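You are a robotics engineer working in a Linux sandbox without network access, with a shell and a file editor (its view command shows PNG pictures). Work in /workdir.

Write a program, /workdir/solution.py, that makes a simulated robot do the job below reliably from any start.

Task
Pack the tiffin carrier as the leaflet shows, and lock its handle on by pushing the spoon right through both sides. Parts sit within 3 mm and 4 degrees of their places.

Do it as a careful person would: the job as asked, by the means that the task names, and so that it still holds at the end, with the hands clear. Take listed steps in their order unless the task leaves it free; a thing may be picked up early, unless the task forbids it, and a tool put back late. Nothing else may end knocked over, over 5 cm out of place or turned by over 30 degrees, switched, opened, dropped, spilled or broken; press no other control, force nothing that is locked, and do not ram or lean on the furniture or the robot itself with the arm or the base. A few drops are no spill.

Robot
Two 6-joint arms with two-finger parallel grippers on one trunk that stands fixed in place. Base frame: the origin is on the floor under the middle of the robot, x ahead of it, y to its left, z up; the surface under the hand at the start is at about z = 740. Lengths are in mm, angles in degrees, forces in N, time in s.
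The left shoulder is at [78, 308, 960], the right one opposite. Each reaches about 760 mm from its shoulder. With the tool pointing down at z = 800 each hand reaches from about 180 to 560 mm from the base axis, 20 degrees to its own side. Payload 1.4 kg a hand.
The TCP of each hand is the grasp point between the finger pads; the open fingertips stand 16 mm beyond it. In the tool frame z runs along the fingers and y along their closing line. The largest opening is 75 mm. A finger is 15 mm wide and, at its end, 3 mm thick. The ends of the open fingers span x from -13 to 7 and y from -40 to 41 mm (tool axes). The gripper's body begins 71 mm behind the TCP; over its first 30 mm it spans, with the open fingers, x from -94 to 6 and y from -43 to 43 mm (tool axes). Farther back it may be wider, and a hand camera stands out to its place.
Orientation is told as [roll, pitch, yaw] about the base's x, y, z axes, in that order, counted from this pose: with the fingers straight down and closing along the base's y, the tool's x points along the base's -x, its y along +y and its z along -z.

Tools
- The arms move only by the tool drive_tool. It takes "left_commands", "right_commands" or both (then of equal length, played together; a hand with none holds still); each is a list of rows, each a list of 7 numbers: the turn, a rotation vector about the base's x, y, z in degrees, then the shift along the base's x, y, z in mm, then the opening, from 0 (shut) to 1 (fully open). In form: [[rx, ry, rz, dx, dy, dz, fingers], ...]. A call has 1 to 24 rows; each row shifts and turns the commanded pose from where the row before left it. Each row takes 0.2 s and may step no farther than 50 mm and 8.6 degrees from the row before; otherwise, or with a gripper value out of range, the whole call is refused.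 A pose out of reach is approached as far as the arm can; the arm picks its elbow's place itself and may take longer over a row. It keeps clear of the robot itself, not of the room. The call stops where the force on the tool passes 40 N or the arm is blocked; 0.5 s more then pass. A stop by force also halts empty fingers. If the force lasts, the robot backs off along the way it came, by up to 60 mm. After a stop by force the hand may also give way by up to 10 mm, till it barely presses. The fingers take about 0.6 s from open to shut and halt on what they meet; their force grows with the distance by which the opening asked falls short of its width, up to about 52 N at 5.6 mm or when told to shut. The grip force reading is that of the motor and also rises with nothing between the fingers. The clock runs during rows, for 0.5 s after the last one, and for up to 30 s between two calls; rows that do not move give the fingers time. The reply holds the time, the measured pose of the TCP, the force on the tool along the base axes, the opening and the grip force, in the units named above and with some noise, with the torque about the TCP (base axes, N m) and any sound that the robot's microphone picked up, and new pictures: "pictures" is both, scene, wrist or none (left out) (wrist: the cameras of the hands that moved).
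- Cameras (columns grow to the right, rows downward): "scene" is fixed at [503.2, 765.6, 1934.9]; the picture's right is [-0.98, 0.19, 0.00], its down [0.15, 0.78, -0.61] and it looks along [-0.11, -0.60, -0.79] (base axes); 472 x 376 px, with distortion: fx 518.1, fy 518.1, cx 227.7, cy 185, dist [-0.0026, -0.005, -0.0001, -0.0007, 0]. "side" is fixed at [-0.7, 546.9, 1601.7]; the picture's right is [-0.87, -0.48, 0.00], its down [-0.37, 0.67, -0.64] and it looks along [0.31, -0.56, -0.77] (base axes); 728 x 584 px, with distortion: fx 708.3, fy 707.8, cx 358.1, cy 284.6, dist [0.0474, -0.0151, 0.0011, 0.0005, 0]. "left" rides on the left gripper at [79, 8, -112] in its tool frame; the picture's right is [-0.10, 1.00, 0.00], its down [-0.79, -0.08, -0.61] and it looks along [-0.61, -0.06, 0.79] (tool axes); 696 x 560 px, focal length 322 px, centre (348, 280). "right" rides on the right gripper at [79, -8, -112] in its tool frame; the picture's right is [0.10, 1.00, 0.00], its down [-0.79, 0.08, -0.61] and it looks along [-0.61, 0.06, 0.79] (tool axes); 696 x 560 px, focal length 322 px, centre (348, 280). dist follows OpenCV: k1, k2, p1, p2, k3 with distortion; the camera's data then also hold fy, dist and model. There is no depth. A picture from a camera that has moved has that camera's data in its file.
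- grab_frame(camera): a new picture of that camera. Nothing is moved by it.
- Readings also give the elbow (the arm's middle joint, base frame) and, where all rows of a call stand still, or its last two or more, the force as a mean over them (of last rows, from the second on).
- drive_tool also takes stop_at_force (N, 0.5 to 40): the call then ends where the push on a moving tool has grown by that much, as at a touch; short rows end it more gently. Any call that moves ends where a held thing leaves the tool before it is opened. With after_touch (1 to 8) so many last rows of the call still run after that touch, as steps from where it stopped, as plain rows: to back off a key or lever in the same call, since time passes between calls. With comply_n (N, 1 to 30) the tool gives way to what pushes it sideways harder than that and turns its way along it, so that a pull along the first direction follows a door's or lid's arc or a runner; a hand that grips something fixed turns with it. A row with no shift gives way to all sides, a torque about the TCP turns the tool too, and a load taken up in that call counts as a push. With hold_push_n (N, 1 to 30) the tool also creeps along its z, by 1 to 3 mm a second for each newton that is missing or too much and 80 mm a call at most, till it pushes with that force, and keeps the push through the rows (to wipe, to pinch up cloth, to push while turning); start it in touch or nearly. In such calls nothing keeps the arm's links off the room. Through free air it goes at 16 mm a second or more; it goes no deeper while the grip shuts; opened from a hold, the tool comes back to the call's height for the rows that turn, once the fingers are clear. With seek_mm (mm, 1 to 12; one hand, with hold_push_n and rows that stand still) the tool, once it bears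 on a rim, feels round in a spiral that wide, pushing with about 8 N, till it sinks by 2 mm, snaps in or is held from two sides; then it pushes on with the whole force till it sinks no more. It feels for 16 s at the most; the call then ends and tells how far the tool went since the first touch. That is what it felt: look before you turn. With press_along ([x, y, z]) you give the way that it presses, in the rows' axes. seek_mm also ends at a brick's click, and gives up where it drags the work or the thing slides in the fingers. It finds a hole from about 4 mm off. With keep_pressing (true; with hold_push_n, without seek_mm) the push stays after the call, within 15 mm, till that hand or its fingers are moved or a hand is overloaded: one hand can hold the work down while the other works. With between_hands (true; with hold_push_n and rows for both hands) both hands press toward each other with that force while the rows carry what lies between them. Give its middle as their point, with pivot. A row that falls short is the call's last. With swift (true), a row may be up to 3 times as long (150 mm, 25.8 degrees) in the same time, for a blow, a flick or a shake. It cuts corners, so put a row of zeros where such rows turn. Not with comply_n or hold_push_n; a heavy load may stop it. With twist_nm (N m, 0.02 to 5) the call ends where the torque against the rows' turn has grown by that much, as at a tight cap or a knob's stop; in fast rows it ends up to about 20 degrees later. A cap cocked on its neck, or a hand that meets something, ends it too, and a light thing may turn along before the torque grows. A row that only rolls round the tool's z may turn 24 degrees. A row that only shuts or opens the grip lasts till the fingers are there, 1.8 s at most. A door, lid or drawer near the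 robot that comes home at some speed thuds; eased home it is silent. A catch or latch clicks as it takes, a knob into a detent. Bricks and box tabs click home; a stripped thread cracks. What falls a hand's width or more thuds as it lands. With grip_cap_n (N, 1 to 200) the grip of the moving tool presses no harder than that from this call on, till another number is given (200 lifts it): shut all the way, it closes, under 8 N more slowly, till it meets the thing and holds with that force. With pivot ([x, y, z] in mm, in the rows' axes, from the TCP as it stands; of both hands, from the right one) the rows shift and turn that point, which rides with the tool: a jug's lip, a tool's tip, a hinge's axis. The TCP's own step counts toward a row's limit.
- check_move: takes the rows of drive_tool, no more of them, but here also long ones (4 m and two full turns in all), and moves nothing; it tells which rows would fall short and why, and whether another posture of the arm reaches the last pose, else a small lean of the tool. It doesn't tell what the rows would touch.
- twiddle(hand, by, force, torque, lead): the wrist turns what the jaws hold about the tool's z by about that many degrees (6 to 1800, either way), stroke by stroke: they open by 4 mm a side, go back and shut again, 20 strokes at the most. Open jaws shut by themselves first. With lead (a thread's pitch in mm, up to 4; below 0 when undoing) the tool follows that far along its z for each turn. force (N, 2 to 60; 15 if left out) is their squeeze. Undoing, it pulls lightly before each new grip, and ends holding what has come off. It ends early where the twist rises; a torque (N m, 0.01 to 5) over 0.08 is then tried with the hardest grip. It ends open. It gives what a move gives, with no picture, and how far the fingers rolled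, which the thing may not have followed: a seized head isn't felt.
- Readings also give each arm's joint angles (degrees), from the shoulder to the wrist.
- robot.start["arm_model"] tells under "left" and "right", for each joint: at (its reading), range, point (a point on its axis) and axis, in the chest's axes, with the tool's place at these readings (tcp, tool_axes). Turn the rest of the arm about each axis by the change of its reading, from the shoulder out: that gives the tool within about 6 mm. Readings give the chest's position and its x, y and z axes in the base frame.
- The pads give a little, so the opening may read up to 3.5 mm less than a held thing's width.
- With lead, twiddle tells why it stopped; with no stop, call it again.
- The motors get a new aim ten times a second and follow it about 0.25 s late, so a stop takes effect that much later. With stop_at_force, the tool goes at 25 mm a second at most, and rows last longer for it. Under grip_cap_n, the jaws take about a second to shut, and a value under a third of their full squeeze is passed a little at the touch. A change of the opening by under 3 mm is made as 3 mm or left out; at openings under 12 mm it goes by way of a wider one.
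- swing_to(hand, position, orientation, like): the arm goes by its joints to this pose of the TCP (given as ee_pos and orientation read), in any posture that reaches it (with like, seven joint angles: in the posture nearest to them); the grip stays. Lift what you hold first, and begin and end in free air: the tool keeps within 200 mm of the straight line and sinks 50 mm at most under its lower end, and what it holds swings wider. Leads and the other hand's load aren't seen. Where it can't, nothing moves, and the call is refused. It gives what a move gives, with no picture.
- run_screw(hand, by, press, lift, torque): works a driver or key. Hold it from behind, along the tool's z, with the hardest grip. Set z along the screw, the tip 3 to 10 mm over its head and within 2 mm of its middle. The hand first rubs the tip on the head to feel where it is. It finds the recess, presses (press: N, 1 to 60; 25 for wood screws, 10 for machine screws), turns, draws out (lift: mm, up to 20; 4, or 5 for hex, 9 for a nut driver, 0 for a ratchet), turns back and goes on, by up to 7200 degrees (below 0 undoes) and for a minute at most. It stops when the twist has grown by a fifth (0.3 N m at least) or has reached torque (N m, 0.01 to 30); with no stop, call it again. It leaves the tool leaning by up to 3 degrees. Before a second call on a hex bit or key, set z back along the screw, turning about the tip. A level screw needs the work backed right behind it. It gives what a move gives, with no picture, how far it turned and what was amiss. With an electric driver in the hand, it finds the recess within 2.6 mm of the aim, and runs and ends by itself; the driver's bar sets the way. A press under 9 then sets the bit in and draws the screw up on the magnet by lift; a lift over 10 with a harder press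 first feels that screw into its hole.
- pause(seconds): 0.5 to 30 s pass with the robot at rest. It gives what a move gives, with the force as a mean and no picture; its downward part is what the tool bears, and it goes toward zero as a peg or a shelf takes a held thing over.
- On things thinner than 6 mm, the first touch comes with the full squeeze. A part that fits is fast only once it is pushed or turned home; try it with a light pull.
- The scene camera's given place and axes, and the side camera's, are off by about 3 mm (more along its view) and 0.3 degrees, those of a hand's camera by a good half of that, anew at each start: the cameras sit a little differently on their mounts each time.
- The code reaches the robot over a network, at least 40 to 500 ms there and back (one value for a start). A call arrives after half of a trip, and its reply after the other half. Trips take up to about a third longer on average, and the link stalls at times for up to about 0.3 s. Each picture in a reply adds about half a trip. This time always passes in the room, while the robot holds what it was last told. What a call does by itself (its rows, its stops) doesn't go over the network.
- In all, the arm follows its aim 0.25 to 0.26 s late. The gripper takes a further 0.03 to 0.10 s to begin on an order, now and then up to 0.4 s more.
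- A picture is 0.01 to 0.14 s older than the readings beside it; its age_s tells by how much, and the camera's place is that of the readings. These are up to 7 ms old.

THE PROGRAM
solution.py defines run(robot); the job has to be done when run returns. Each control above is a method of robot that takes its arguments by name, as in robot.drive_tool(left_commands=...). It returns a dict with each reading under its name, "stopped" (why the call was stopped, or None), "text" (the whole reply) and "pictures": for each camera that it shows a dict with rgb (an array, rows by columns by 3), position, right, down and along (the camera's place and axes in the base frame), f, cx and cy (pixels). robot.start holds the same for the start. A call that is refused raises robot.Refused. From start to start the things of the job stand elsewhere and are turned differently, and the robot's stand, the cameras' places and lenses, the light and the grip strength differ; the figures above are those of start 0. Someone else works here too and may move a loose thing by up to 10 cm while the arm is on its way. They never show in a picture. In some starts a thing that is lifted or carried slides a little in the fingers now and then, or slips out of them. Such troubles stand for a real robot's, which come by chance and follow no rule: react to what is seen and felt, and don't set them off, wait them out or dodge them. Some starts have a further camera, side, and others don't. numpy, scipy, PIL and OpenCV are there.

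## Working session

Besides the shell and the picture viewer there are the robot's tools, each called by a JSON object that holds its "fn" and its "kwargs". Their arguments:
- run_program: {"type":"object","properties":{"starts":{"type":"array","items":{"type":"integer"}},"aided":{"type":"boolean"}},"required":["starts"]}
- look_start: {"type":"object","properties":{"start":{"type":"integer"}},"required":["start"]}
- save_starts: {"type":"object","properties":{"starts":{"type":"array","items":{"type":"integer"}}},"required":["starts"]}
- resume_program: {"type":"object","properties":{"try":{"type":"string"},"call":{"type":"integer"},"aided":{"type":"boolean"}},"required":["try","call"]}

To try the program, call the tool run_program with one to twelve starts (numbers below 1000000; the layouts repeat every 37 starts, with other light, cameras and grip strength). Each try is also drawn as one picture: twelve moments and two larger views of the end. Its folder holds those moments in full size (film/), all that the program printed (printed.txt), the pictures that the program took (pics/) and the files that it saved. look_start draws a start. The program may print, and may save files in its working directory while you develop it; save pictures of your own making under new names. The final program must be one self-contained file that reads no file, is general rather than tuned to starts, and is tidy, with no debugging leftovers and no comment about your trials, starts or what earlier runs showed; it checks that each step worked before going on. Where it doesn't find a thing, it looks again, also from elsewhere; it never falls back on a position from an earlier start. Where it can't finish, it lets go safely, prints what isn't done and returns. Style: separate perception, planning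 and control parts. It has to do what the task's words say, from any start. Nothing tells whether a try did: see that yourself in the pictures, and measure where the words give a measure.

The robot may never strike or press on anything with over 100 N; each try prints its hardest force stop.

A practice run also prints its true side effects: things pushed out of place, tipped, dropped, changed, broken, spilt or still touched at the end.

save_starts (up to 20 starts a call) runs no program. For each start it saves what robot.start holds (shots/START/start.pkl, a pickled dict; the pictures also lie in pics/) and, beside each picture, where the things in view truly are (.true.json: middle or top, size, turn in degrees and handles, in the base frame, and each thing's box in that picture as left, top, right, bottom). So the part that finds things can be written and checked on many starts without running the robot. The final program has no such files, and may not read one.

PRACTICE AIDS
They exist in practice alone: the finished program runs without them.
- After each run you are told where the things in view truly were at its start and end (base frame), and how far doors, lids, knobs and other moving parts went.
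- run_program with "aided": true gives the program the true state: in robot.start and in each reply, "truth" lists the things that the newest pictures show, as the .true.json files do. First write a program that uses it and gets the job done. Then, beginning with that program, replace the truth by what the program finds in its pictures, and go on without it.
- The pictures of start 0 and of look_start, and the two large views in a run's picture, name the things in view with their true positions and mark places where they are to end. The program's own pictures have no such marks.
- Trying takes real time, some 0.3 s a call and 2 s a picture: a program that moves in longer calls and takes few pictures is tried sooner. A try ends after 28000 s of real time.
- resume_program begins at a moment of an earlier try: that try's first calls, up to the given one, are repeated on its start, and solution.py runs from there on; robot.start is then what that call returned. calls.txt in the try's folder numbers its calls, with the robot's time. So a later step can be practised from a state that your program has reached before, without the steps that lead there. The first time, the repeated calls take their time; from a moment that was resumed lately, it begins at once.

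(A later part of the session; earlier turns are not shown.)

```bash
cd /workdir && cat src/40_vision.py
```

```text
# =============================================================================
# Perception: finding things in the hand cameras' pictures
# =============================================================================


# Bounds on log(red / green), log(blue / green) and log(green), counted from the table's colour.
COLOURS = {"table": ((-0.45, -0.1, -1.2), (0.13, 0.3, 0.6)),
           "yellow": ((0.3, -2.0, -1.2), (0.85, -0.55, 0.9)),
           "green": ((-0.25, -0.9, -1.4), (0.28, -0.11, 0.25)),
           "red": ((0.62, -0.55, -1.8), (2.0, 0.3, 0.1)),
           "wood": ((0.38, -0.52, -1.0), (0.7, -0.17, 0.4)),
           "steel": ((0.14, -0.13, -0.5), (0.4, 0.2, 2.0)),
           "black": ((0.08, -0.2, -3.0), (0.5, 0.25, -0.3))}
LANDMARKS = ["rice tin", "spinach tin", "bean tin", "lid", "pickle cup"]
LIKELY = 0.3
KEPT_PICTURES = 7
GRID_STEP = 3
TABLE_GRID = np.moveaxis(np.mgrid[120:900:GRID_STEP, -660:460:GRID_STEP, 0:1], 0, -1)[:, :, 0]
TABLE_GRID = TABLE_GRID + UP * TABLE_TOP


def sample(image, pixels):
    pixels = pixels.astype(np.float32)
    return cv2.remap(image, pixels[..., 0], pixels[..., 1], cv2.INTER_LINEAR,
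                     borderMode=cv2.BORDER_REPLICATE)


class Picture:
    """One picture of a hand camera, with a mask of where its own gripper is not."""

    def __init__(self, arm, data, screens):
        self.arm, self.camera, self.screens = arm, arm.camera, screens
        self.rgb = np.asarray(data["rgb"])
        self.focal, self.centre = data["f"], np.array([data["cx"], data["cy"]]) - 0.5
        self.tones = cv2.GaussianBlur(np.sqrt(self.rgb.astype(np.float32) / 255), (0, 0), 0.7)
        free = np.ones(self.rgb.shape[:2], np.uint8)
        for solid in finger_solids(round(arm.opening)) + HAND_SOLIDS[:1]:
            pixels = self.project(apply(inverse(self.camera.local), solid.corners))
            cv2.fillConvexPoly(free, cv2.convexHull(pixels.astype(np.int32)), 0)
        free[[0, -1]] = free[:, [0, -1]] = 0
        self.free = cv2.erode(free, np.ones((11, 11), np.uint8))

    def project(self, points):
        """The pixels of points that are given in the camera's axes."""
        return points[..., :2] / np.maximum(points[..., 2:], 1.0) * self.focal + self.centre

    def values(self, image, points):
        """What an image holds where these points (base frame) show."""
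        pixels = self.project(apply(inverse(self.camera.place), points))
        pixels = np.rint(pixels.clip(0, np.array(self.free.shape[::-1]) - 1)).astype(int)
        return image[pixels[..., 1], pixels[..., 0]]

    def shows(self, points):
        return self.values(self.free, points) > 0

    def colours(self):
        """A mask for each colour; the table's own colour makes up for the light."""
        red, green, blue = cv2.split(np.log(cv2.GaussianBlur(self.rgb, (0, 0), 1.0) + np.float32(8)))
        shades = cv2.merge([red - green, blue - green, green])
        seen = self.values(shades, TABLE_GRID[::5, ::5])[self.shows(TABLE_GRID[::5, ::5])]
        table = np.array([-0.26, -0.04, 4.7])
        for width in (0.14, 0.08):
            like = seen[abs(seen - table)[:, :2].max(axis=1) < width]
            table = np.median(like, axis=0) if len(like) > 30 else table
        masks = {name: cv2.inRange(shades, table + low, table + high) > 0
                 for name, (low, high) in COLOURS.items()}
        return {**masks, **{"no " + name: ~mask for name, mask in masks.items()}}

    def outline_pixels(self, place, samples):
        """The pixels and normals of outline samples, for a place in the camera's axes."""
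        pixels = self.project(apply(place, samples[:, :3]))
        ahead = self.project(apply(place, samples[:, :3] + samples[:, 3:6])) - pixels
        return pixels, unit(ahead[:, ::-1] * [1, -1])

    def outline_strength(self, place, samples):
        """How strong the edges are close to an outline at that place (base frame)."""
        pixels, normals = self.outline_pixels(inverse(self.camera.place) @ place, samples)
        strengths = self.edge_strengths(pixels, normals, np.arange(-2.0, 3), samples[:, 6])
        shown = self.shows(apply(place, samples[:, :3]))
        return np.mean((np.minimum(strengths.max(axis=1), 0.1) - 0.03) * shown)

    def pixel_slopes(self, place, points, normals):
        """How far a twist of a thing at that place moves its points along these normals."""
        seen = apply(place, points)
        depth = seen[:, 2:]
        along = np.c_[normals, -(normals * seen[:, :2] / depth).sum(axis=1)] * self.focal / depth
        along = along @ place[:3, :3]
        return np.c_[np.cross(points, along), along]

    def edge_strengths(self, pixels, normals, offsets, ridges):
        """How well a step in colour, or a bright ridge, shows across each outline sample."""
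        normals = normals[:, None]
        places = pixels[:, None] + offsets[:, None] * normals
        along = normals[..., ::-1] * [1.2, -1.2]

        def tones(shift):
            return sum(sample(self.tones, places + shift * normals + k * along)
                       for k in (-1, 0, 1)) / 3

        steps = np.linalg.norm(tones(0.8) - tones(-0.8), axis=-1)
        if not ridges.any():
            return steps
        width = (ridges / 2 + 1.2)[:, None, None]
        middle, inside, outside = (tones(shift).min(axis=-1) for shift in (0, width, -width))
        crests = middle - (inside + outside) / 2 - 0.2 * abs(inside - outside)
        return np.where(ridges[:, None] > 0, 1.5 * np.maximum(crests, 0), steps)


class OutlineMatch:
    """The outline of a thing, laid on the edges of a picture near where it is expected."""

    STEP = 0.25
    EDGE = 0.05

    def __init__(self, picture, thing, samples, random):
        self.picture, self.thing, self.points = picture, thing, samples[:, :3]
        place, jacobian = thing.seen_from(picture.camera)
        pixels, self.normals = picture.outline_pixels(place, samples)
        self.scales = picture.focal / apply(place, self.points)[:, 2]
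        values, vectors = np.linalg.eigh(jacobian @ thing.belief.covariance @ jacobian.T)
        modes = (picture.pixel_slopes(place, self.points, self.normals)
                 @ (vectors * np.sqrt(np.maximum(values, 0))))
        self.doubt = np.linalg.norm(modes, axis=1).max()
        reach = min(3 * self.doubt + 3, 45)
        offsets = np.arange(-reach, reach, self.STEP)
        strengths = picture.edge_strengths(pixels, self.normals, offsets,
                                           samples[:, 6] * self.scales)
        shifts = self.search(modes, offsets, strengths, random)
        found, self.trust = self.nearest_edges(shifts, offsets, strengths)
        self.targets = pixels + found[:, None] * self.normals

    def search(self, modes, offsets, strengths, random):
        """The shifts of the samples under the likeliest motion, found from coarse to fine."""
        merits = (strengths ** 2 / (strengths ** 2 + 2 * self.EDGE ** 2)).astype(np.float32)
        merits *= strengths >= cv2.dilate(strengths, np.ones((1, 7)))
        rows = np.arange(len(modes))
        mean, scatter = np.zeros(6), 1.3 * np.eye(6)
        for blur in np.geomspace(max(self.doubt / 3, 0.8), 0.6, 4 + int(min(self.doubt, 6))):
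            smooth = cv2.GaussianBlur(merits, (0, 1), blur / self.STEP) * 2.5 * blur / self.STEP
            tries = mean + random.standard_normal((500, 6)) @ scatter
            columns = np.rint((tries @ modes.T - offsets[0]) / self.STEP).astype(int)
            scores = (np.minimum(smooth, 1)[rows, columns.clip(0, len(offsets) - 1)].mean(axis=1)
                      - 0.006 * (tries ** 2).sum(axis=1))
            best = tries[np.argsort(scores)[-25:]]
            mean = best[-12:].mean(axis=0)
            scatter = np.linalg.cholesky(1.3 * np.cov(best.T) + 1e-6 * np.eye(6)).T
        return modes @ mean

    def nearest_edges(self, shifts, offsets, strengths):
        peaks = strengths * (strengths >= cv2.dilate(strengths, np.ones((1, 7))))
        trust = peaks ** 2 / (peaks ** 2 + self.EDGE ** 2)
        nearness = np.exp(-0.5 * ((offsets - shifts[:, None]) / 1.3) ** 2)
        columns = (trust * nearness).argmax(axis=1)
        return offsets[columns], trust[np.arange(len(columns)), columns]

    def misses(self, place):
        pixels = self.picture.project(apply(place, self.points))
        return ((self.targets - pixels) * self.normals).sum(axis=1)

    def measure(self):
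        place, jacobian = self.thing.seen_from(self.picture.camera)
        misses, noise = self.misses(place), np.hypot(0.4, 0.25 * self.scales)
        # Neighbouring samples share their errors, so many count for little more than a few.
        weights = self.trust / (noise ** 2 + misses ** 2) / (1 + self.trust.sum() / 40)
        return misses, weights, self.picture.pixel_slopes(place, self.points, self.normals), jacobian

    def support(self):
        """The share of the outline that lies on edges."""
        misses = self.misses(self.thing.seen_from(self.picture.camera)[0])
        return np.mean(self.trust * np.exp(-0.5 * (misses / np.hypot(0.6, 0.4 * self.scales)) ** 2))


def colour_map(pictures, colour, height):
    """Over the table's grid, the share of the pictures that show a colour at that height."""
    plane, hits, views = TABLE_GRID + UP * height, 0.1, 0.3
    for picture in pictures:
        seen = picture.values(picture.free * (1 + picture.colours[colour]), plane)
        hits, views = hits + (seen == 2), views + (seen > 0)
    return (hits / views).astype(np.float32)


def likely_places(pictures, shape, height, allowed, count=3):
    """The poses at that height over the table at which a shape's colours match best."""
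    key = shape.patches[0][1].mean(axis=0) * [1, 1, 0]
    yaws = range(0, shape.symmetry, 4) if shape.symmetry and shape is not FRAME else [0]
    scores = np.tile(allowed.astype(np.float32), (len(yaws), 1, 1))
    _, rows, columns = scores.shape
    for colour, points in shape.patches:
        hits = np.pad(colour_map(pictures, colour, height + points[:, 2].mean()), 80)
        for score, yaw in zip(scores, yaws):
            steps = np.rint(apply(yawed(yaw), points - key) / GRID_STEP).astype(int) + 80
            score *= sum(hits[i:i + rows, j:j + columns] for i, j, _ in steps) / len(steps)
    scores = gaussian_filter(scores, 0.8, mode=("wrap", "nearest", "nearest"), truncate=2)
    places = []
    while len(places) < count and scores.max() > 0.45 ** len(shape.patches):
        turn, i, j = np.unravel_index(scores.argmax(), scores.shape)
        places.append(pose(TABLE_GRID[i, j] + UP * height, (0, 0, yaws[turn])) @ pose(-key))
        scores[:, max(i - 13, 0):i + 14, max(j - 13, 0):j + 14] = 0
    return places


class Scene:
    """What is known of the arms, the table and the things, and how pictures add to it."""

    def __init__(self, start):
        self.belief, self.random = Belief(), np.random.default_rng(0)
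        self.arms = {side: Arm(self.belief, side, start) for side in ("left", "right")}
        self.things = {name: Thing(self.belief, name) for name in SHAPES}
        self.viewpoints = itertools.cycle(
            [Body(self.belief, np.eye(4), np.zeros(6)) for _ in range(KEPT_PICTURES)])
        self.table = np.array([TABLE_GRID[0, 0, :2], TABLE_GRID[-1, -1, :2]])

    def picture(self, side, data):
        self.arms[side].stands_at(camera_pose(data) @ inverse(self.arms[side].mount))
        screens = [(arm.place, finger_solids(round(arm.opening)) + HAND_SOLIDS + CAMERA_SOLIDS, 3)
                   for arm in self.arms.values() if arm.side != side]
        return Picture(self.arms[side], data, screens)

    def keep(self, picture):
        """Leaves the picture's viewpoint in the filter, for use after the arm has moved on."""
        viewpoint = next(self.viewpoints)
        viewpoint.restart(np.eye(4), np.zeros(6), picture.camera)
        viewpoint.attach(None)
        picture.camera = viewpoint

    def visible(self, picture, points, owner=None):
        """Which of these points (base frame) of a thing the picture shows."""
        eye, shown = picture.camera.place[:3, 3], picture.shows(points)
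        screens = [(thing.place, thing.shape.solids, -0.5 if thing is owner else 0.5)
                   for thing in self.things.values() if thing.found or thing is owner]
        for place, solids, margin in screens + picture.screens:
            to_local = inverse(place)
            local_eye, local = apply(to_local, eye), apply(to_local, points)
            for solid in solids:
                if shown.any():
                    shown[shown] = ~solid.hides(local_eye, local[shown], margin)
        return shown

    def fit(self, picture, thing):
        """Corrects the estimate by a thing's outline; gives its support, or None if unseen."""
        outline, match = thing.shape.outline, None
        for attempt in range(3):
            samples = outline[self.visible(picture, apply(thing.place, outline[:, :3]), thing)]
            if len(samples) < 18:
                return None
            before = self.belief.covariance
            match = OutlineMatch(picture, thing, samples, self.random)
            self.belief.update(match.measure)
            if match.doubt < 3 or attempt == 2:
                break
            self.belief.covariance += (before - self.belief.covariance) * (2.5 / match.doubt) ** 2
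        return match.support()

    def colour_match(self, picture, thing):
        """How well a thing's colours show where it is thought to be; None if it is hidden."""
        shares = []
        for colour, points in thing.shape.patches:
            points = apply(thing.place, points)
            shown = self.visible(picture, points, thing)
            if shown.mean() > 0.3:
                shares.append(picture.values(picture.colours[colour], points[shown]).mean())
            elif not shares:
                return None
        return np.prod(shares)

    def track(self, picture, thing):
        """Looks for a thing where it is thought to be; gives the match's merit, if it shows."""
        start = self.belief.saved()
        merit = self.fit(picture, thing)
        if merit is not None:
            colours = self.colour_match(picture, thing)
            merit *= 0.9 if colours is None else min(1, 0.5 + colours)
        if (merit or 0) < LIKELY:
            self.belief.restore(start)
        return merit

    def observe(self, picture):
        """Tracks all known things: the round ones first, and of them the nearest."""
        eye = picture.camera.place[:3, 3]
        known = sorted((thing for thing in self.things.values() if thing.found),
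                       key=lambda thing: (thing.shape.symmetry, math.dist(thing.place[:3, 3], eye)))
        return {thing.name: self.track(picture, thing) for thing in known}

    def sight(self, picture, thing, place):
        """Corrects the estimate so that the thing shows about where that place does now."""
        key = np.tile(thing.shape.patches[0][1].mean(axis=0), (2, 1))
        target = picture.project(apply(inverse(picture.camera.place) @ place, key[0]))

        def measure():
            seen, jacobian = thing.seen_from(picture.camera)
            noise = np.hypot(2, 3 * picture.focal / seen[2, 3])
            return (target - picture.project(apply(seen, key[0])), np.full(2, noise ** -2),
                    picture.pixel_slopes(seen, key, np.eye(2)), jacobian)

        self.belief.update(measure)

    def free_spots(self, thing):
        """The cells of the table's grid at which no other thing stands."""
        spots = TABLE_GRID[..., :2]
        free = ((spots > self.table[0] - 10) & (spots < self.table[1] + 10)).all(axis=-1)
        for other in self.things.values():
            if other.found and other is not thing and not other.parent:
                free &= (np.linalg.norm(spots - other.place[:2, 3], axis=-1)
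                         > other.shape.radius + thing.shape.radius - 15)
        return free

    def search(self, pictures, thing):
        """Looks for a thing anywhere on the table; gives the weight of evidence found."""
        start, best, evidence = self.belief.saved(), None, 0.15
        height = REST_HEIGHT if thing.shape is SPOON else 0
        for place in likely_places(pictures, thing.shape, height, self.free_spots(thing)):
            points = apply(place, thing.shape.patches[0][1])
            views = sorted(pictures, reverse=True, key=lambda picture: (
                picture.shows(points).mean() ** 2 / math.dist(picture.camera.place[:3, 3], points[0])))
            if thing.shape is FRAME:
                place = self.with_uprights(views, thing, place)
            if not thing.found:
                thing.restart(place, spread(0.1, 3, 60, 0.2))
            self.sight(views[0], thing, place)
            merits = [self.track(picture, thing) for picture in views]
            total = sum(merit - LIKELY for merit in merits if merit is not None)
            if total > evidence:
                best, evidence = self.belief.saved(), total
            self.belief.restore(start)
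        if not best:
            return 0
        self.belief.restore(best)
        thing.found = True
        return evidence

    def with_uprights(self, pictures, frame, place):
        """The frame's place, turned about its round base till its uprights lie on edges."""
        start, uprights = self.belief.saved(), mirrored(UPRIGHT, 0)
        frame.restart(place, spread(0.1, 0.1, 5, 0.2))
        self.fit(pictures[0], frame)
        places = [frame.place @ yawed(yaw) for yaw in range(0, 180, 2)]
        self.belief.restore(start)
        return max(places, key=lambda turned: sum(picture.outline_strength(turned, uprights)
                                                  for picture in pictures))

    def calibrate(self, picture):
        """Finds the bulk of an arm's errors from the plainest things in its first picture."""
        start, trials = self.belief.saved(), []
        things = [self.things[name] for name in LANDMARKS]
        known = [thing.found for thing in things]
        for first in range(len(things)):
            evidence = sum(self.search([picture], thing) for thing in things[first:] + things[:first])
            trials.append((evidence, self.belief.saved(), [thing.found for thing in things]))
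            self.belief.restore(start)
            for thing, found in zip(things, known):
                thing.found = found
        _, best, known = max(trials, key=lambda trial: trial[0])
        self.belief.restore(best)
        self.belief.covariance += 0.03 * start[1]
        for thing, found in zip(things, known):
            thing.found = found
            thing.doubt(spread(0, 0, 1.5, 0))

    def measure_table(self, pictures):
        """Finds the table's bounds; walls stand at its far and right edges."""
        seen = cv2.morphologyEx(np.uint8(colour_map(pictures, "table", 0) > 0.5),
                                cv2.MORPH_OPEN, np.ones((7, 7)))
        _, _, boxes, _ = cv2.connectedComponentsWithStats(seen)
        j, i, columns, rows, _ = max(boxes[1:], key=lambda box: box[4])
        self.table = np.array([TABLE_GRID[i, j, :2], TABLE_GRID[i + rows - 1, j + columns - 1, :2]])
```

```bash
cd /workdir && cat src/50_planning.py src/60_hand.py src/70_job.py; cat dev/x1.py dev/hooks.py dev/common.py dev/lib.py dev/build.py dev/view.py
```

```text
# =============================================================================
# Planning
# =============================================================================


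class Trouble(Exception):
    """A step cannot go on as planned."""


class Workspace:
    """The room that one hand has among the things, the walls and the other arm."""

    def __init__(self, scene, side, ignored=()):
        self.arm, self.random = scene.arms[side], scene.random
        self.walls = scene.table[0, 0] + 640, scene.table[0, 1] + 3
        self.obstacles = [(inverse(thing.place), solid) for thing in scene.things.values()
                          if thing.found and thing.parent is not self.arm and thing not in ignored
                          for solid in thing.shape.solids]
        self.obstacles += [(np.eye(4), solid) for solid in TRUNK_SOLIDS]
        for arm in scene.arms.values():
            self.obstacles.append((inverse(arm.shoulder.place), SHOULDER_SOLID))
            if arm is not self.arm:
                hand = apply(arm.place, hand_balls(round(arm.opening))[::2, :3])
                forearm = arm.chain.balls(arm.joints[None])[0]
                self.obstacles += [(np.eye(4), Balls(hand, 35)), (np.eye(4), Balls(forearm, 65))]

    def clearance(self, tools, balls, joints=None):
        """For each tool pose, how far these balls, and the arm at these joints, stay clear."""
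        points = balls[:, :3] @ tools[:, :3, :3].transpose(0, 2, 1) + tools[:, None, :3, 3]
        radii = balls[:, 3]
        if joints is not None:
            forearm = apply(self.arm.base, self.arm.chain.balls(joints))
            points = np.concatenate([points, forearm], axis=1)
            radii = np.r_[radii, np.full(forearm.shape[1], Chain.BALL_RADIUS)]
        gaps = np.minimum(points[..., 2] - TABLE_TOP,
                          np.minimum(self.walls[0] - points[..., 0], points[..., 1] - self.walls[1]))
        gaps = np.minimum(gaps - radii, 40).min(axis=1)
        low, high = (points - radii[:, None]).min(axis=1), (points + radii[:, None]).max(axis=1)
        for to_local, solid in self.obstacles:
            corners = apply(inverse(to_local), solid.corners)
            near = np.maximum(corners.min(axis=0) - high, low - corners.max(axis=0)).max(axis=1) < gaps
            if near.any():
                distances = solid.distance(apply(to_local, points[near].reshape(-1, 3)))
                gaps[near] = np.minimum(gaps[near], (distances.reshape(-1, len(radii)) - radii).min(axis=1))
        return gaps

    def cost(self, tools, opening):
        """How awkward each tool pose is; infinite where it is out of reach or meets something."""
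        joints, room = self.arm.true_joints(tools)
        costs, usable = np.full(len(tools), np.inf), room > 3
        if usable.any():
            gaps = self.clearance(tools[usable], hand_balls(opening), joints[usable])
            costs[usable] = (np.where(gaps > 0, 30 / (abs(gaps) + 3), np.inf) + 40 / room[usable]
                             + ((joints[usable, 4] - 90) / 45) ** 2)
        return costs

    def route(self, start, goal, balls):
        """A short way of tool poses from start to goal, in reach and clear of everything."""
        ends = np.array([start, goal])
        joints, room = self.arm.true_joints(ends)
        end_gaps = self.clearance(ends, balls, joints)
        sweep = np.diff(joints[:, 0] - joints[:, 5])[0]
        best, best_slack = None, -8
        for corners, shares in self.detours(start[:3, 3], goal[:3, 3]):
            tools = swept(start, goal, sweep, corners, shares)
            joints, rooms = self.arm.true_joints(tools)
            if rooms.min() < min(2, room.min() - 0.5) or abs(np.diff(joints, axis=0)).max() > 15:
                continue
            away = np.linalg.norm(tools[:, None, :3, 3] - ends[:, :3, 3], axis=2)
            wanted = np.minimum((end_gaps - 1 + 0.15 * away).min(axis=1), 16)
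            slacks = self.clearance(tools, balls, joints) - wanted
            if slacks.min() > 0:
                return tools
            if slacks.min() > best_slack and (slacks + wanted > np.minimum(wanted, 0)).all():
                best, best_slack = tools, slacks.min()
        if best is None:
            raise Trouble("there is no clear way for the hand")
        return best

    def detours(self, start, goal):
        """Ways over two corners, the short ones first, with the share of the turn at each."""
        ways = []
        for size in np.linspace(0, 1, 400) ** 0.6:
            along = 0.5 + np.array([-0.5, 0.5]) * self.random.random(2) ** 0.4
            corners = start + along[:, None] * (goal - start)
            corners[:, :2] += size * (self.random.normal(0, 80, 2) + self.random.normal(0, 40, (2, 2)))
            level = min(start[2], goal[2]) + size * self.random.uniform(0, 320)
            corners[:, 2] = np.maximum(corners[:, 2], level)
            shares = np.sort(np.clip(along + size * self.random.normal(0, 0.3, 2), 0, 1))
            ways.append((np.vstack([start, corners, goal]), np.r_[0, shares, 1]))
        return sorted(ways, key=lambda way: np.linalg.norm(np.diff(way[0], axis=0), axis=1).sum())


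def swept(start, goal, sweep, corners, shares):
    """Tool poses along these corners that turn by about sweep round the vertical on the way."""
    rest = turn_of(yawed(-sweep)[:3, :3] @ goal[:3, :3] @ start[:3, :3].T)
    steps = np.maximum(np.linalg.norm(np.diff(corners, axis=0), axis=1) / 22,
                       np.diff(shares) * (abs(sweep) + np.linalg.norm(rest)) / 6).astype(int) + 1
    marks = np.r_[0, np.cumsum(steps)]
    *position, share = (np.interp(np.arange(1, marks[-1] + 1), marks, values)[:, None]
                        for values in [*corners.T, shares])
    turns = Rotation.from_rotvec(share * sweep * DEG * UP) * Rotation.from_rotvec(share * rest * DEG)
    tools = np.tile(np.eye(4), (len(share), 1, 1))
    tools[:, :3, :3], tools[:, :3, 3] = turns.as_matrix() @ start[:3, :3], np.hstack(position)
    return tools


def grasp(tip, heading=0.0, tilt=0.0, lean=0.0):
    """The tool's pose with its fingertips here, tilted ahead and leaning aside."""
    return (pose(tip, (0, 0, heading)) @ pose(turn=(lean, 0, 0)) @ pose(turn=(0, -tilt, 0))
            @ FINGERS_DOWN @ pose((0, 0, -16)))


def backed_off(tools, distance):
    """The tool drawn back halfway between straight up and along its fingers."""
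    return shifted(tools, distance * unit(UP - tools[..., :3, 2]))


# =============================================================================
# Control: one hand
# =============================================================================


class Hand:
    """Brings one soft arm to true poses, against the friction in its joints."""

    FRICTION = np.array([0.28, 0.9, 0.55, 0.55, 0.5, 0.4])
    RATTLE = FRICTION * [1, 1, -1, 1, 1, 1]
    FULL_OPENING = 75.0

    def __init__(self, robot, scene, side):
        self.robot, self.scene, self.side, self.arm = robot, scene, side, scene.arms[side]
        self.opening = robot.start[side + "_gripper_width"]
        self.sag = np.array([0, 0.1, 0.25, -0.2, 0, 0])

    def drive(self, commands, **options):
        """Plays a list of joint commands."""
        rows, last = [], self.arm.chain.forward(self.arm.command)[0]
        for command in commands:
            for tool in between(last, self.arm.chain.forward(command)[0], 48, 8.4):
                row = np.r_[turn_of(tool @ inverse(last)), tool[:3, 3] - last[:3, 3],
                            min(self.opening / self.FULL_OPENING, 1)]
                rows.append(row.tolist())
                last = tool
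        self.arm.command = commands[-1]
        for first in range(0, len(rows), 24):
            reply = self.robot.drive_tool(**{self.side + "_commands": rows[first:first + 24]},
                                          **options)
            self.arm.read(reply)
            if reply["stopped"] or "out of reach" in reply["text"]:
                self.arm.command = self.arm.joints - self.sag
                raise Trouble(f"the {self.side} arm was held up")

    def follow(self, tools):
        """Moves through true poses, each joint's command leading by what its friction takes."""
        joints = self.arm.readings_at(tools)
        ways = np.tanh(np.diff(joints, axis=0, prepend=[self.arm.joints]) / 0.03)
        commands = joints - self.sag + self.FRICTION * ways
        self.drive([*commands, commands[-1]])

    def slide(self, goal, step=12.0):
        self.follow(between(self.arm.place, goal, step, 3.0))

    def travel(self, goal, ignored=()):
        balls = hand_balls(round(max(self.opening, self.arm.opening)))
        for thing in self.scene.things.values():
            if thing.parent is self.arm:
                points = apply(thing.local, thing.shape.points)
                balls = np.vstack([balls, np.c_[points, np.full(len(points), 2)]])
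        self.follow(Workspace(self.scene, self.side, ignored).route(self.arm.place, goal, balls))

    def ease(self, goal):
        """Makes a small move exactly: a fading rattle of the commands frees the joints."""
        joints = self.arm.readings_at(goal[None])[0]
        sizes = np.r_[np.linspace(1.7, 0.9, 10) * np.resize([1, -1], 10), 0]
        self.drive(joints - self.sag + sizes[:, None] * self.RATTLE)
        self.sag = self.sag + 0.7 * np.clip(self.arm.joints - joints, -0.6, 0.6)

    def set_fingers(self, opening, **options):
        self.opening = opening
        self.drive([self.arm.command] * 2, **options)

    def picture(self):
        data = self.robot.grab_frame(camera=self.side)["pictures"][self.side]
        return self.scene.picture(self.side, data)


# =============================================================================
# Control: the job
# =============================================================================

PARKED = {"left": grasp((270, 330, 985), 0, 5), "right": grasp((260, -300, 985), 0, 5)}
LOOKOUTS = {"right": [((250, -290, 984), 0, 3), ((403, -290, 984), -5, 12), ((332, -127, 984), 55, 15)],
            "left": [((256, 120, 984), -5, 5), ((404, 150, 984), 0, 15), ((342, 66, 984), -60, 15)]}


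class Job:
    def __init__(self, robot):
        self.scene = Scene(robot.start)
        self.things = self.scene.things
        self.hands = {side: Hand(robot, self.scene, side) for side in self.scene.arms}

    def survey(self):
        scene, pictures = self.scene, []
        self.hands["left"].slide(PARKED["left"], 35)
        for side, lookouts in LOOKOUTS.items():
            hand = self.hands[side]
            for lookout in lookouts:
                hand.follow(between(hand.arm.place, grasp(*lookout), 30, 6))
                picture = hand.picture()
                if lookout is lookouts[0]:
                    scene.calibrate(picture)
                scene.observe(picture)
                for name in LANDMARKS:
                    if not self.things[name].found:
                        scene.search([picture], self.things[name])
                scene.keep(picture)
                pictures.append(picture)
            hand.follow(between(hand.arm.place, PARKED[side], 30, 6))
        scene.measure_table(pictures)
        for thing in self.things.values():
            if not thing.found:
                scene.search(pictures, thing)

def run(robot):
    job=Job(robot); job.survey(); sc=job.scene; T=sc.things
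    G=gauge(sc,_R.truth); log(errors(sc,_R.truth,G))
    frame=T['frame']; below=frame; zs=8
    for name,side in (('rice tin','left'),('spinach tin','right'),('bean tin','left'),('empty tin','right')):
        h=job.hands[side]; t=T[name]; look=lambda: sc.observe(h.picture())
        W=Workspace(sc,side); best=[]
        goal=pose((*below.place[:2,3],740+zs),(0,0,yaw_of(frame.place)))
        for s in (-1,1):
            for tilt in (0,10,20,30):
                g=grasp((0,s*TIN_WALL,28),0,tilt)
                P=np.array([t.place@yawed(y)@g for y in range(0,360,10)]); c1=W.cost(P,20)+W.cost(backed_off(P,60),20)
                ys=[y+k for y in range(-30,31,5) for k in (0,180)]
                Q=np.array([goal@yawed(y)@g for y in ys]); c2=W.cost(Q,16)*2
                best.append((c1.min()+c2.min()+abs(tilt-15)/10,s,tilt,c1.argmin()*10,ys[c2.argmin()]))
        log(name,sorted(best)[:3]); _,s,tilt,y1,y2=min(best); g=grasp((0,s*TIN_WALL,28),0,tilt)
        pick=lambda: t.place@yawed(y1)@g
        h.opening=20; h.travel(backed_off(pick(),60)); look()
        h.slide(backed_off(pick(),22)); look(); h.slide(pick(),8); look(); h.ease(pick()); look()
        h.set_fingers(0); t.attach(h.arm); t.doubt(spread(2,2,1.5,1.5),about=h.arm.place); look(); log('inhand',six(inverse(g)@yawed(-y1)@inverse(t.local)),tr(name))
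        h.arm.load,h.arm.load_at=.25,apply(t.local,(0,0,15))
        h.slide(backed_off(h.arm.place,50)); t.doubt(spread(3,2,1.5,1.5),about=h.arm.place); look(); log('inhand',six(inverse(g)@yawed(-y1)@inverse(t.local)),tr(name),tilt_of(t.place))
        def target(dz,out=0): return shifted(pose((*below.place[:2,3],740+zs+dz),(0,0,yaw_of(frame.place)+y2-y1))@inverse(t.local),frame.place[:3,1]*out*s*np.sign(np.cos(y2*DEG)))
        def rep(tag): log(tag,'rel',six(inverse(frame.place)@t.place@yawed(y1-y2)),tr(name),tr('frame')[1:3])
        h.travel(target(22,75)); t.doubt(spread(1,1,.5,.5),about=h.arm.place); look(); rep('entry'); h.ease(target(14,60)); look(); rep('entry')
        h.slide(target(14,20),8); look(); rep('mid'); h.slide(target(10),6); frame.doubt(spread(0,.3,.5,0)); look(); rep('hover')
        for k in range(2): h.ease(target(7)); look(); rep('hover')
        h.ease(target(0)); t.doubt(spread(1,1,.5,.5),about=h.arm.place); look(); rep('down')
        t.attach(None); h.arm.load=0; h.set_fingers(16); t.doubt(spread(2,1,2,2)); look(); rep('open')
        h.slide(backed_off(h.arm.place,45)); t.doubt(spread(1,1,1,1)); look(); rep('done')
        h.travel(PARKED[side]); below=t; zs+=40

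# ---- development only ----
import pickle, time, traceback, os
_LOG=open('log.txt','w',buffering=1)
np.set_printoptions(precision=1,suppress=True,linewidth=250,sign=' ',floatmode='fixed')
def log(*a): print(f'{_R.n:3d}',*a,file=_LOG)
def six(E): return np.r_[E[:3,3],turn_of(E)]
class _Rec:
    def __init__(s,r):
        s.r=r; s.start=r.start; s.Refused=r.Refused; s.n=0; s.truth={}; s.raw={}; s.last=dict(r.start); s.calls=[('start',{},r.start)]; s.note(r.start); s.looks=[]
    def note(s,d):
        s.truth.update(truth_poses(d)); s.raw.update({NAMES.get(t['name'],t['name']):t for t in d.get('truth',[])}); s.last.update(d)
    def __getattr__(s,k):
        def f(**kw):
            d=getattr(s.r,k)(**kw); s.n+=1; s.note(d); s.calls.append((k,kw,{a:({c:{x:y for x,y in p.items() if x!='rgb'} for c,p in b.items()} if a=='pictures' else b) for a,b in d.items()}))
            t=d['text'].split('time:')[0].strip()
            if k!='grab_frame' and (t or d['stopped']): log('TEXT',t[:300])
            for a in d:
                if 'sound' in a or 'hear' in a: log('SOUND',d[a])
            return d
        return f
_observe=Scene.observe
def _obs(self,pic,*a,**k):
    m=_observe(self,pic,*a,**k)
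    log('look',pic.arm.side[0],*[f'{k[:4]} {v:.2f}' for k,v in m.items() if v is not None])
    _R.looks.append(dict(n=_R.n,side=pic.arm.side,cam=pic.camera.place,tool=pic.arm.place,opening=pic.arm.opening,merits=m,things={n:t.place for n,t in self.things.items() if t.found},raw=dict(_R.raw)))
    return m
Scene.observe=_obs
def _wrap(name):
    f=getattr(Hand,name)
    def g(self,goal,*a,**k):
        t0=time.process_time(); f(self,goal,*a,**k); T=self.arm.place
        log(name,self.side[0],goal[:3,3].round(),'err',T[:3,3]-goal[:3,3],turn_of(T@inverse(goal)),'F',_R.last[self.side+'_contact_force'],*([f'cpu {time.process_time()-t0:.1f}'] if time.process_time()-t0>1 else []))
    setattr(Hand,name,g)
for _n in ('slide','travel','ease'): _wrap(_n)
_sf=Hand.set_fingers
def _f(self,o,**k): _sf(self,o,**k); log('fingers',self.side[0],o,'->',self.arm.opening,_R.last[self.side+'_grasp_force'])
Hand.set_fingers=_f
def tr(n): t=_R.raw.get(n); return t and (n,t['centre'],t['yaw'],t['tilt'],t['foot_top_z'])
_run=run
def run(robot):
    global _R
    _R=_Rec(robot); t0=time.time()
    try: _run(_R)
    except BaseException: log(traceback.format_exc()); print(traceback.format_exc()[-600:])
    finally:
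        log('END sim',_R.last['time'],'real',round(time.time()-t0),'cpu',round(time.process_time()))
        pickle.dump((_R.calls,_R.looks),open('rec.pkl','wb'))
NAMES={'tiffin frame':'frame','tiffin lid':'lid','tiffin handle':'handle','locking spoon':'spoon','spoon rest':'rest','tiffin leaflet':'leaflet'}
def truth_poses(d):
    return {NAMES.get(t['name'],t['name']):pose([*t['centre'][:2],t['foot_top_z'][0]],(0,0,t['yaw'])) for t in d.get('truth',[]) if NAMES.get(t['name'],t['name']) in SHAPES}
def overlay(sc,pic,names=None,box=None,k=2,gain=False):
    "picture with the visible outline samples; box=(cx,cy,half) in raw pixels"
    im=pic.rgb[...,::-1]
    x0=y0=0
    if box is not None:
        cx,cy,h=[int(v) for v in box]; x0,y0=cx-h,cy-h
        im=cv2.getRectSubPix(np.ascontiguousarray(im),(2*h,2*h),(cx-.5,cy-.5))
    else: im=im[:420]
    if gain:
        lo,hi=np.percentile(im,[0.2,99.5]); im=(np.clip((im-lo)/(hi-lo+1),0,1)**0.8*255).astype(np.uint8)
    im=cv2.resize(im,None,fx=k,fy=k,interpolation=cv2.INTER_CUBIC)
    for n,t in sc.things.items():
        if not t.found or (names and n not in names): continue
        P=apply(t.place,t.shape.outline[:,:3]); P=P[sc.visible(pic,P,t)]
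        for u in (pic.project(apply(inverse(pic.camera.place),P))-[x0,y0]+.5)*k-.5:
            cv2.circle(im,tuple(int(v) for v in u*16),int(16*(1.0 if k<3 else 1.5)),(255,0,255),-1,cv2.LINE_AA,4)
    return np.ascontiguousarray(im[::-1,::-1])
def zoom(sc,pic,name,at=(0,0,20),mm=75,size=560,names=None):
    X=apply(sc.things[name].seen_from(pic.camera)[0],at); u=pic.project(X); h=max(8,int(mm*pic.focal/max(X[2],30)))
    return overlay(sc,pic,names,(*np.clip(u,0,[695,559]),h),size/(2*h),True)
def gauge(sc,truth,names=('rice tin','spinach tin','bean tin','empty tin','lid','frame','pickle cup','curd cup')):
    "planar pose that takes the estimate to the truth"
    names=[n for n in names if sc.things[n].found and n in truth]
    a=np.array([sc.things[n].place[:2,3]@[1,1j] for n in names]); b=np.array([truth[n][:2,3]@[1,1j] for n in names]); w=np.ones(len(a))
    for _ in range(8):
        ma,mb=np.average(a,weights=w),np.average(b,weights=w); r=np.exp(1j*np.angle((w*(b-mb)*np.conj(a-ma)).sum())); t=mb-r*ma; w=1/(1+abs(r*a+t-b)**2)
    return pose((t.real,t.imag,0),(0,0,np.angle(r)/DEG))
def errors(sc,truth,G):
    o={}
    for n,t in sc.things.items():
        if t.found and n in truth:
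            E=inverse(truth[n])@G@t.place; sy=t.shape.symmetry
            o[n]=f'{np.linalg.norm(E[:3,3]):.1f}'+(f'/{(yaw_of(E)+sy/2)%sy-sy/2:.0f}' if sy else '')
        else: o[n]='--'
    return o
import sys,glob,pickle,types,os
sys.path.insert(0,'/workdir/dev')
os.environ['OPENBLAS_NUM_THREADS']='1'
for _f in sorted(glob.glob('/workdir/src/*.py')): exec(compile(open(_f).read(),_f,'exec'))
from tile import tile
np.set_printoptions(precision=2,suppress=True,linewidth=200,sign=' ',floatmode='fixed')
exec(compile(open('/workdir/dev/common.py').read(),'/workdir/dev/common.py','exec'))
def replay(path):
    "yields (scene, picture, index) over an exploration log"
    L=pickle.load(open(path,'rb')); sc=Scene(L[0][2]); sc.truth=truth_poses(L[0][2])
    for i,(t,c,d) in enumerate(L):
        if 'truth' in d: sc.truth.update(truth_poses(d))
    for i,(t,c,d) in enumerate(L):
        if t.startswith('move'):
            for h,a in sc.arms.items():
                C=np.eye(4);C[:3,3],C[:3,:3]=c[h]; a.moved(d,C)
        if t.startswith('pic'):
            for h,p in d['pictures'].items():
                if h in sc.arms: yield sc,sc.picture(h,p),i
import sys,glob
# build.py            -> final program;  build.py dev [extra.py] -> with hooks
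s=''.join(open(f).read() for f in sorted(glob.glob('/workdir/src/*.py'))).rstrip()+'\n'
if len(sys.argv)>1:
    for f in ['common.py']+sys.argv[2:]+['hooks.py']: s+='\n'+open('/workdir/dev/'+f).read()
open('/workdir/solution.py','w').write(s); compile(s,'solution.py','exec')
from lib import *
# view.py RUN[:start] cols w  call[,thing,mm[,x,y,z]] ...  overlays of recorded looks
r=sys.argv[1].split(':'); run=glob.glob(f'/workdir/runs/{int(r[0]):03d}_start{r[1] if r[1:] else "*"}')[0]
calls,looks=pickle.load(open(run+'/rec.pkl','rb')); sc=Scene(calls[0][2]); ims=[];lab=[]
files=[f for f in sorted(glob.glob(run+'/pics/*.png'),key=lambda f:int(f.split('/')[-1].split('_')[0])) if '/000_' not in f]
files=dict(zip([i for i,c in enumerate(calls) if i and c[2].get('pictures')][::-1],files[::-1]))
for a in sys.argv[4:]:
    a=a.split(','); L=min(looks,key=lambda l:abs(l['n']-int(a[0])))
    arm=sc.arms[L['side']]; arm.opening=L['opening']
    pic=Picture(arm,{**calls[L['n']][2]['pictures'][L['side']],'rgb':cv2.imread(files[L['n']])[...,::-1].copy()},[])
    pic.camera=next(sc.viewpoints); pic.camera.restart(L['cam'],np.zeros(6))
    for n,t in sc.things.items():
        t.found=n in L['things']
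        if t.found: t.restart(L['things'][n],np.zeros(6))
    if len(a)>1: ims.append(zoom(sc,pic,[n for n in SHAPES if n.startswith(a[1])][0],[float(v) for v in a[3:]] or (0,0,20),float(a[2])))
    else: ims.append(overlay(sc,pic))
    lab.append(f"{L['n']} {L['side']}")
tile(ims,'/workdir/v/a.png',int(sys.argv[2]),int(sys.argv[3]),lab)
```

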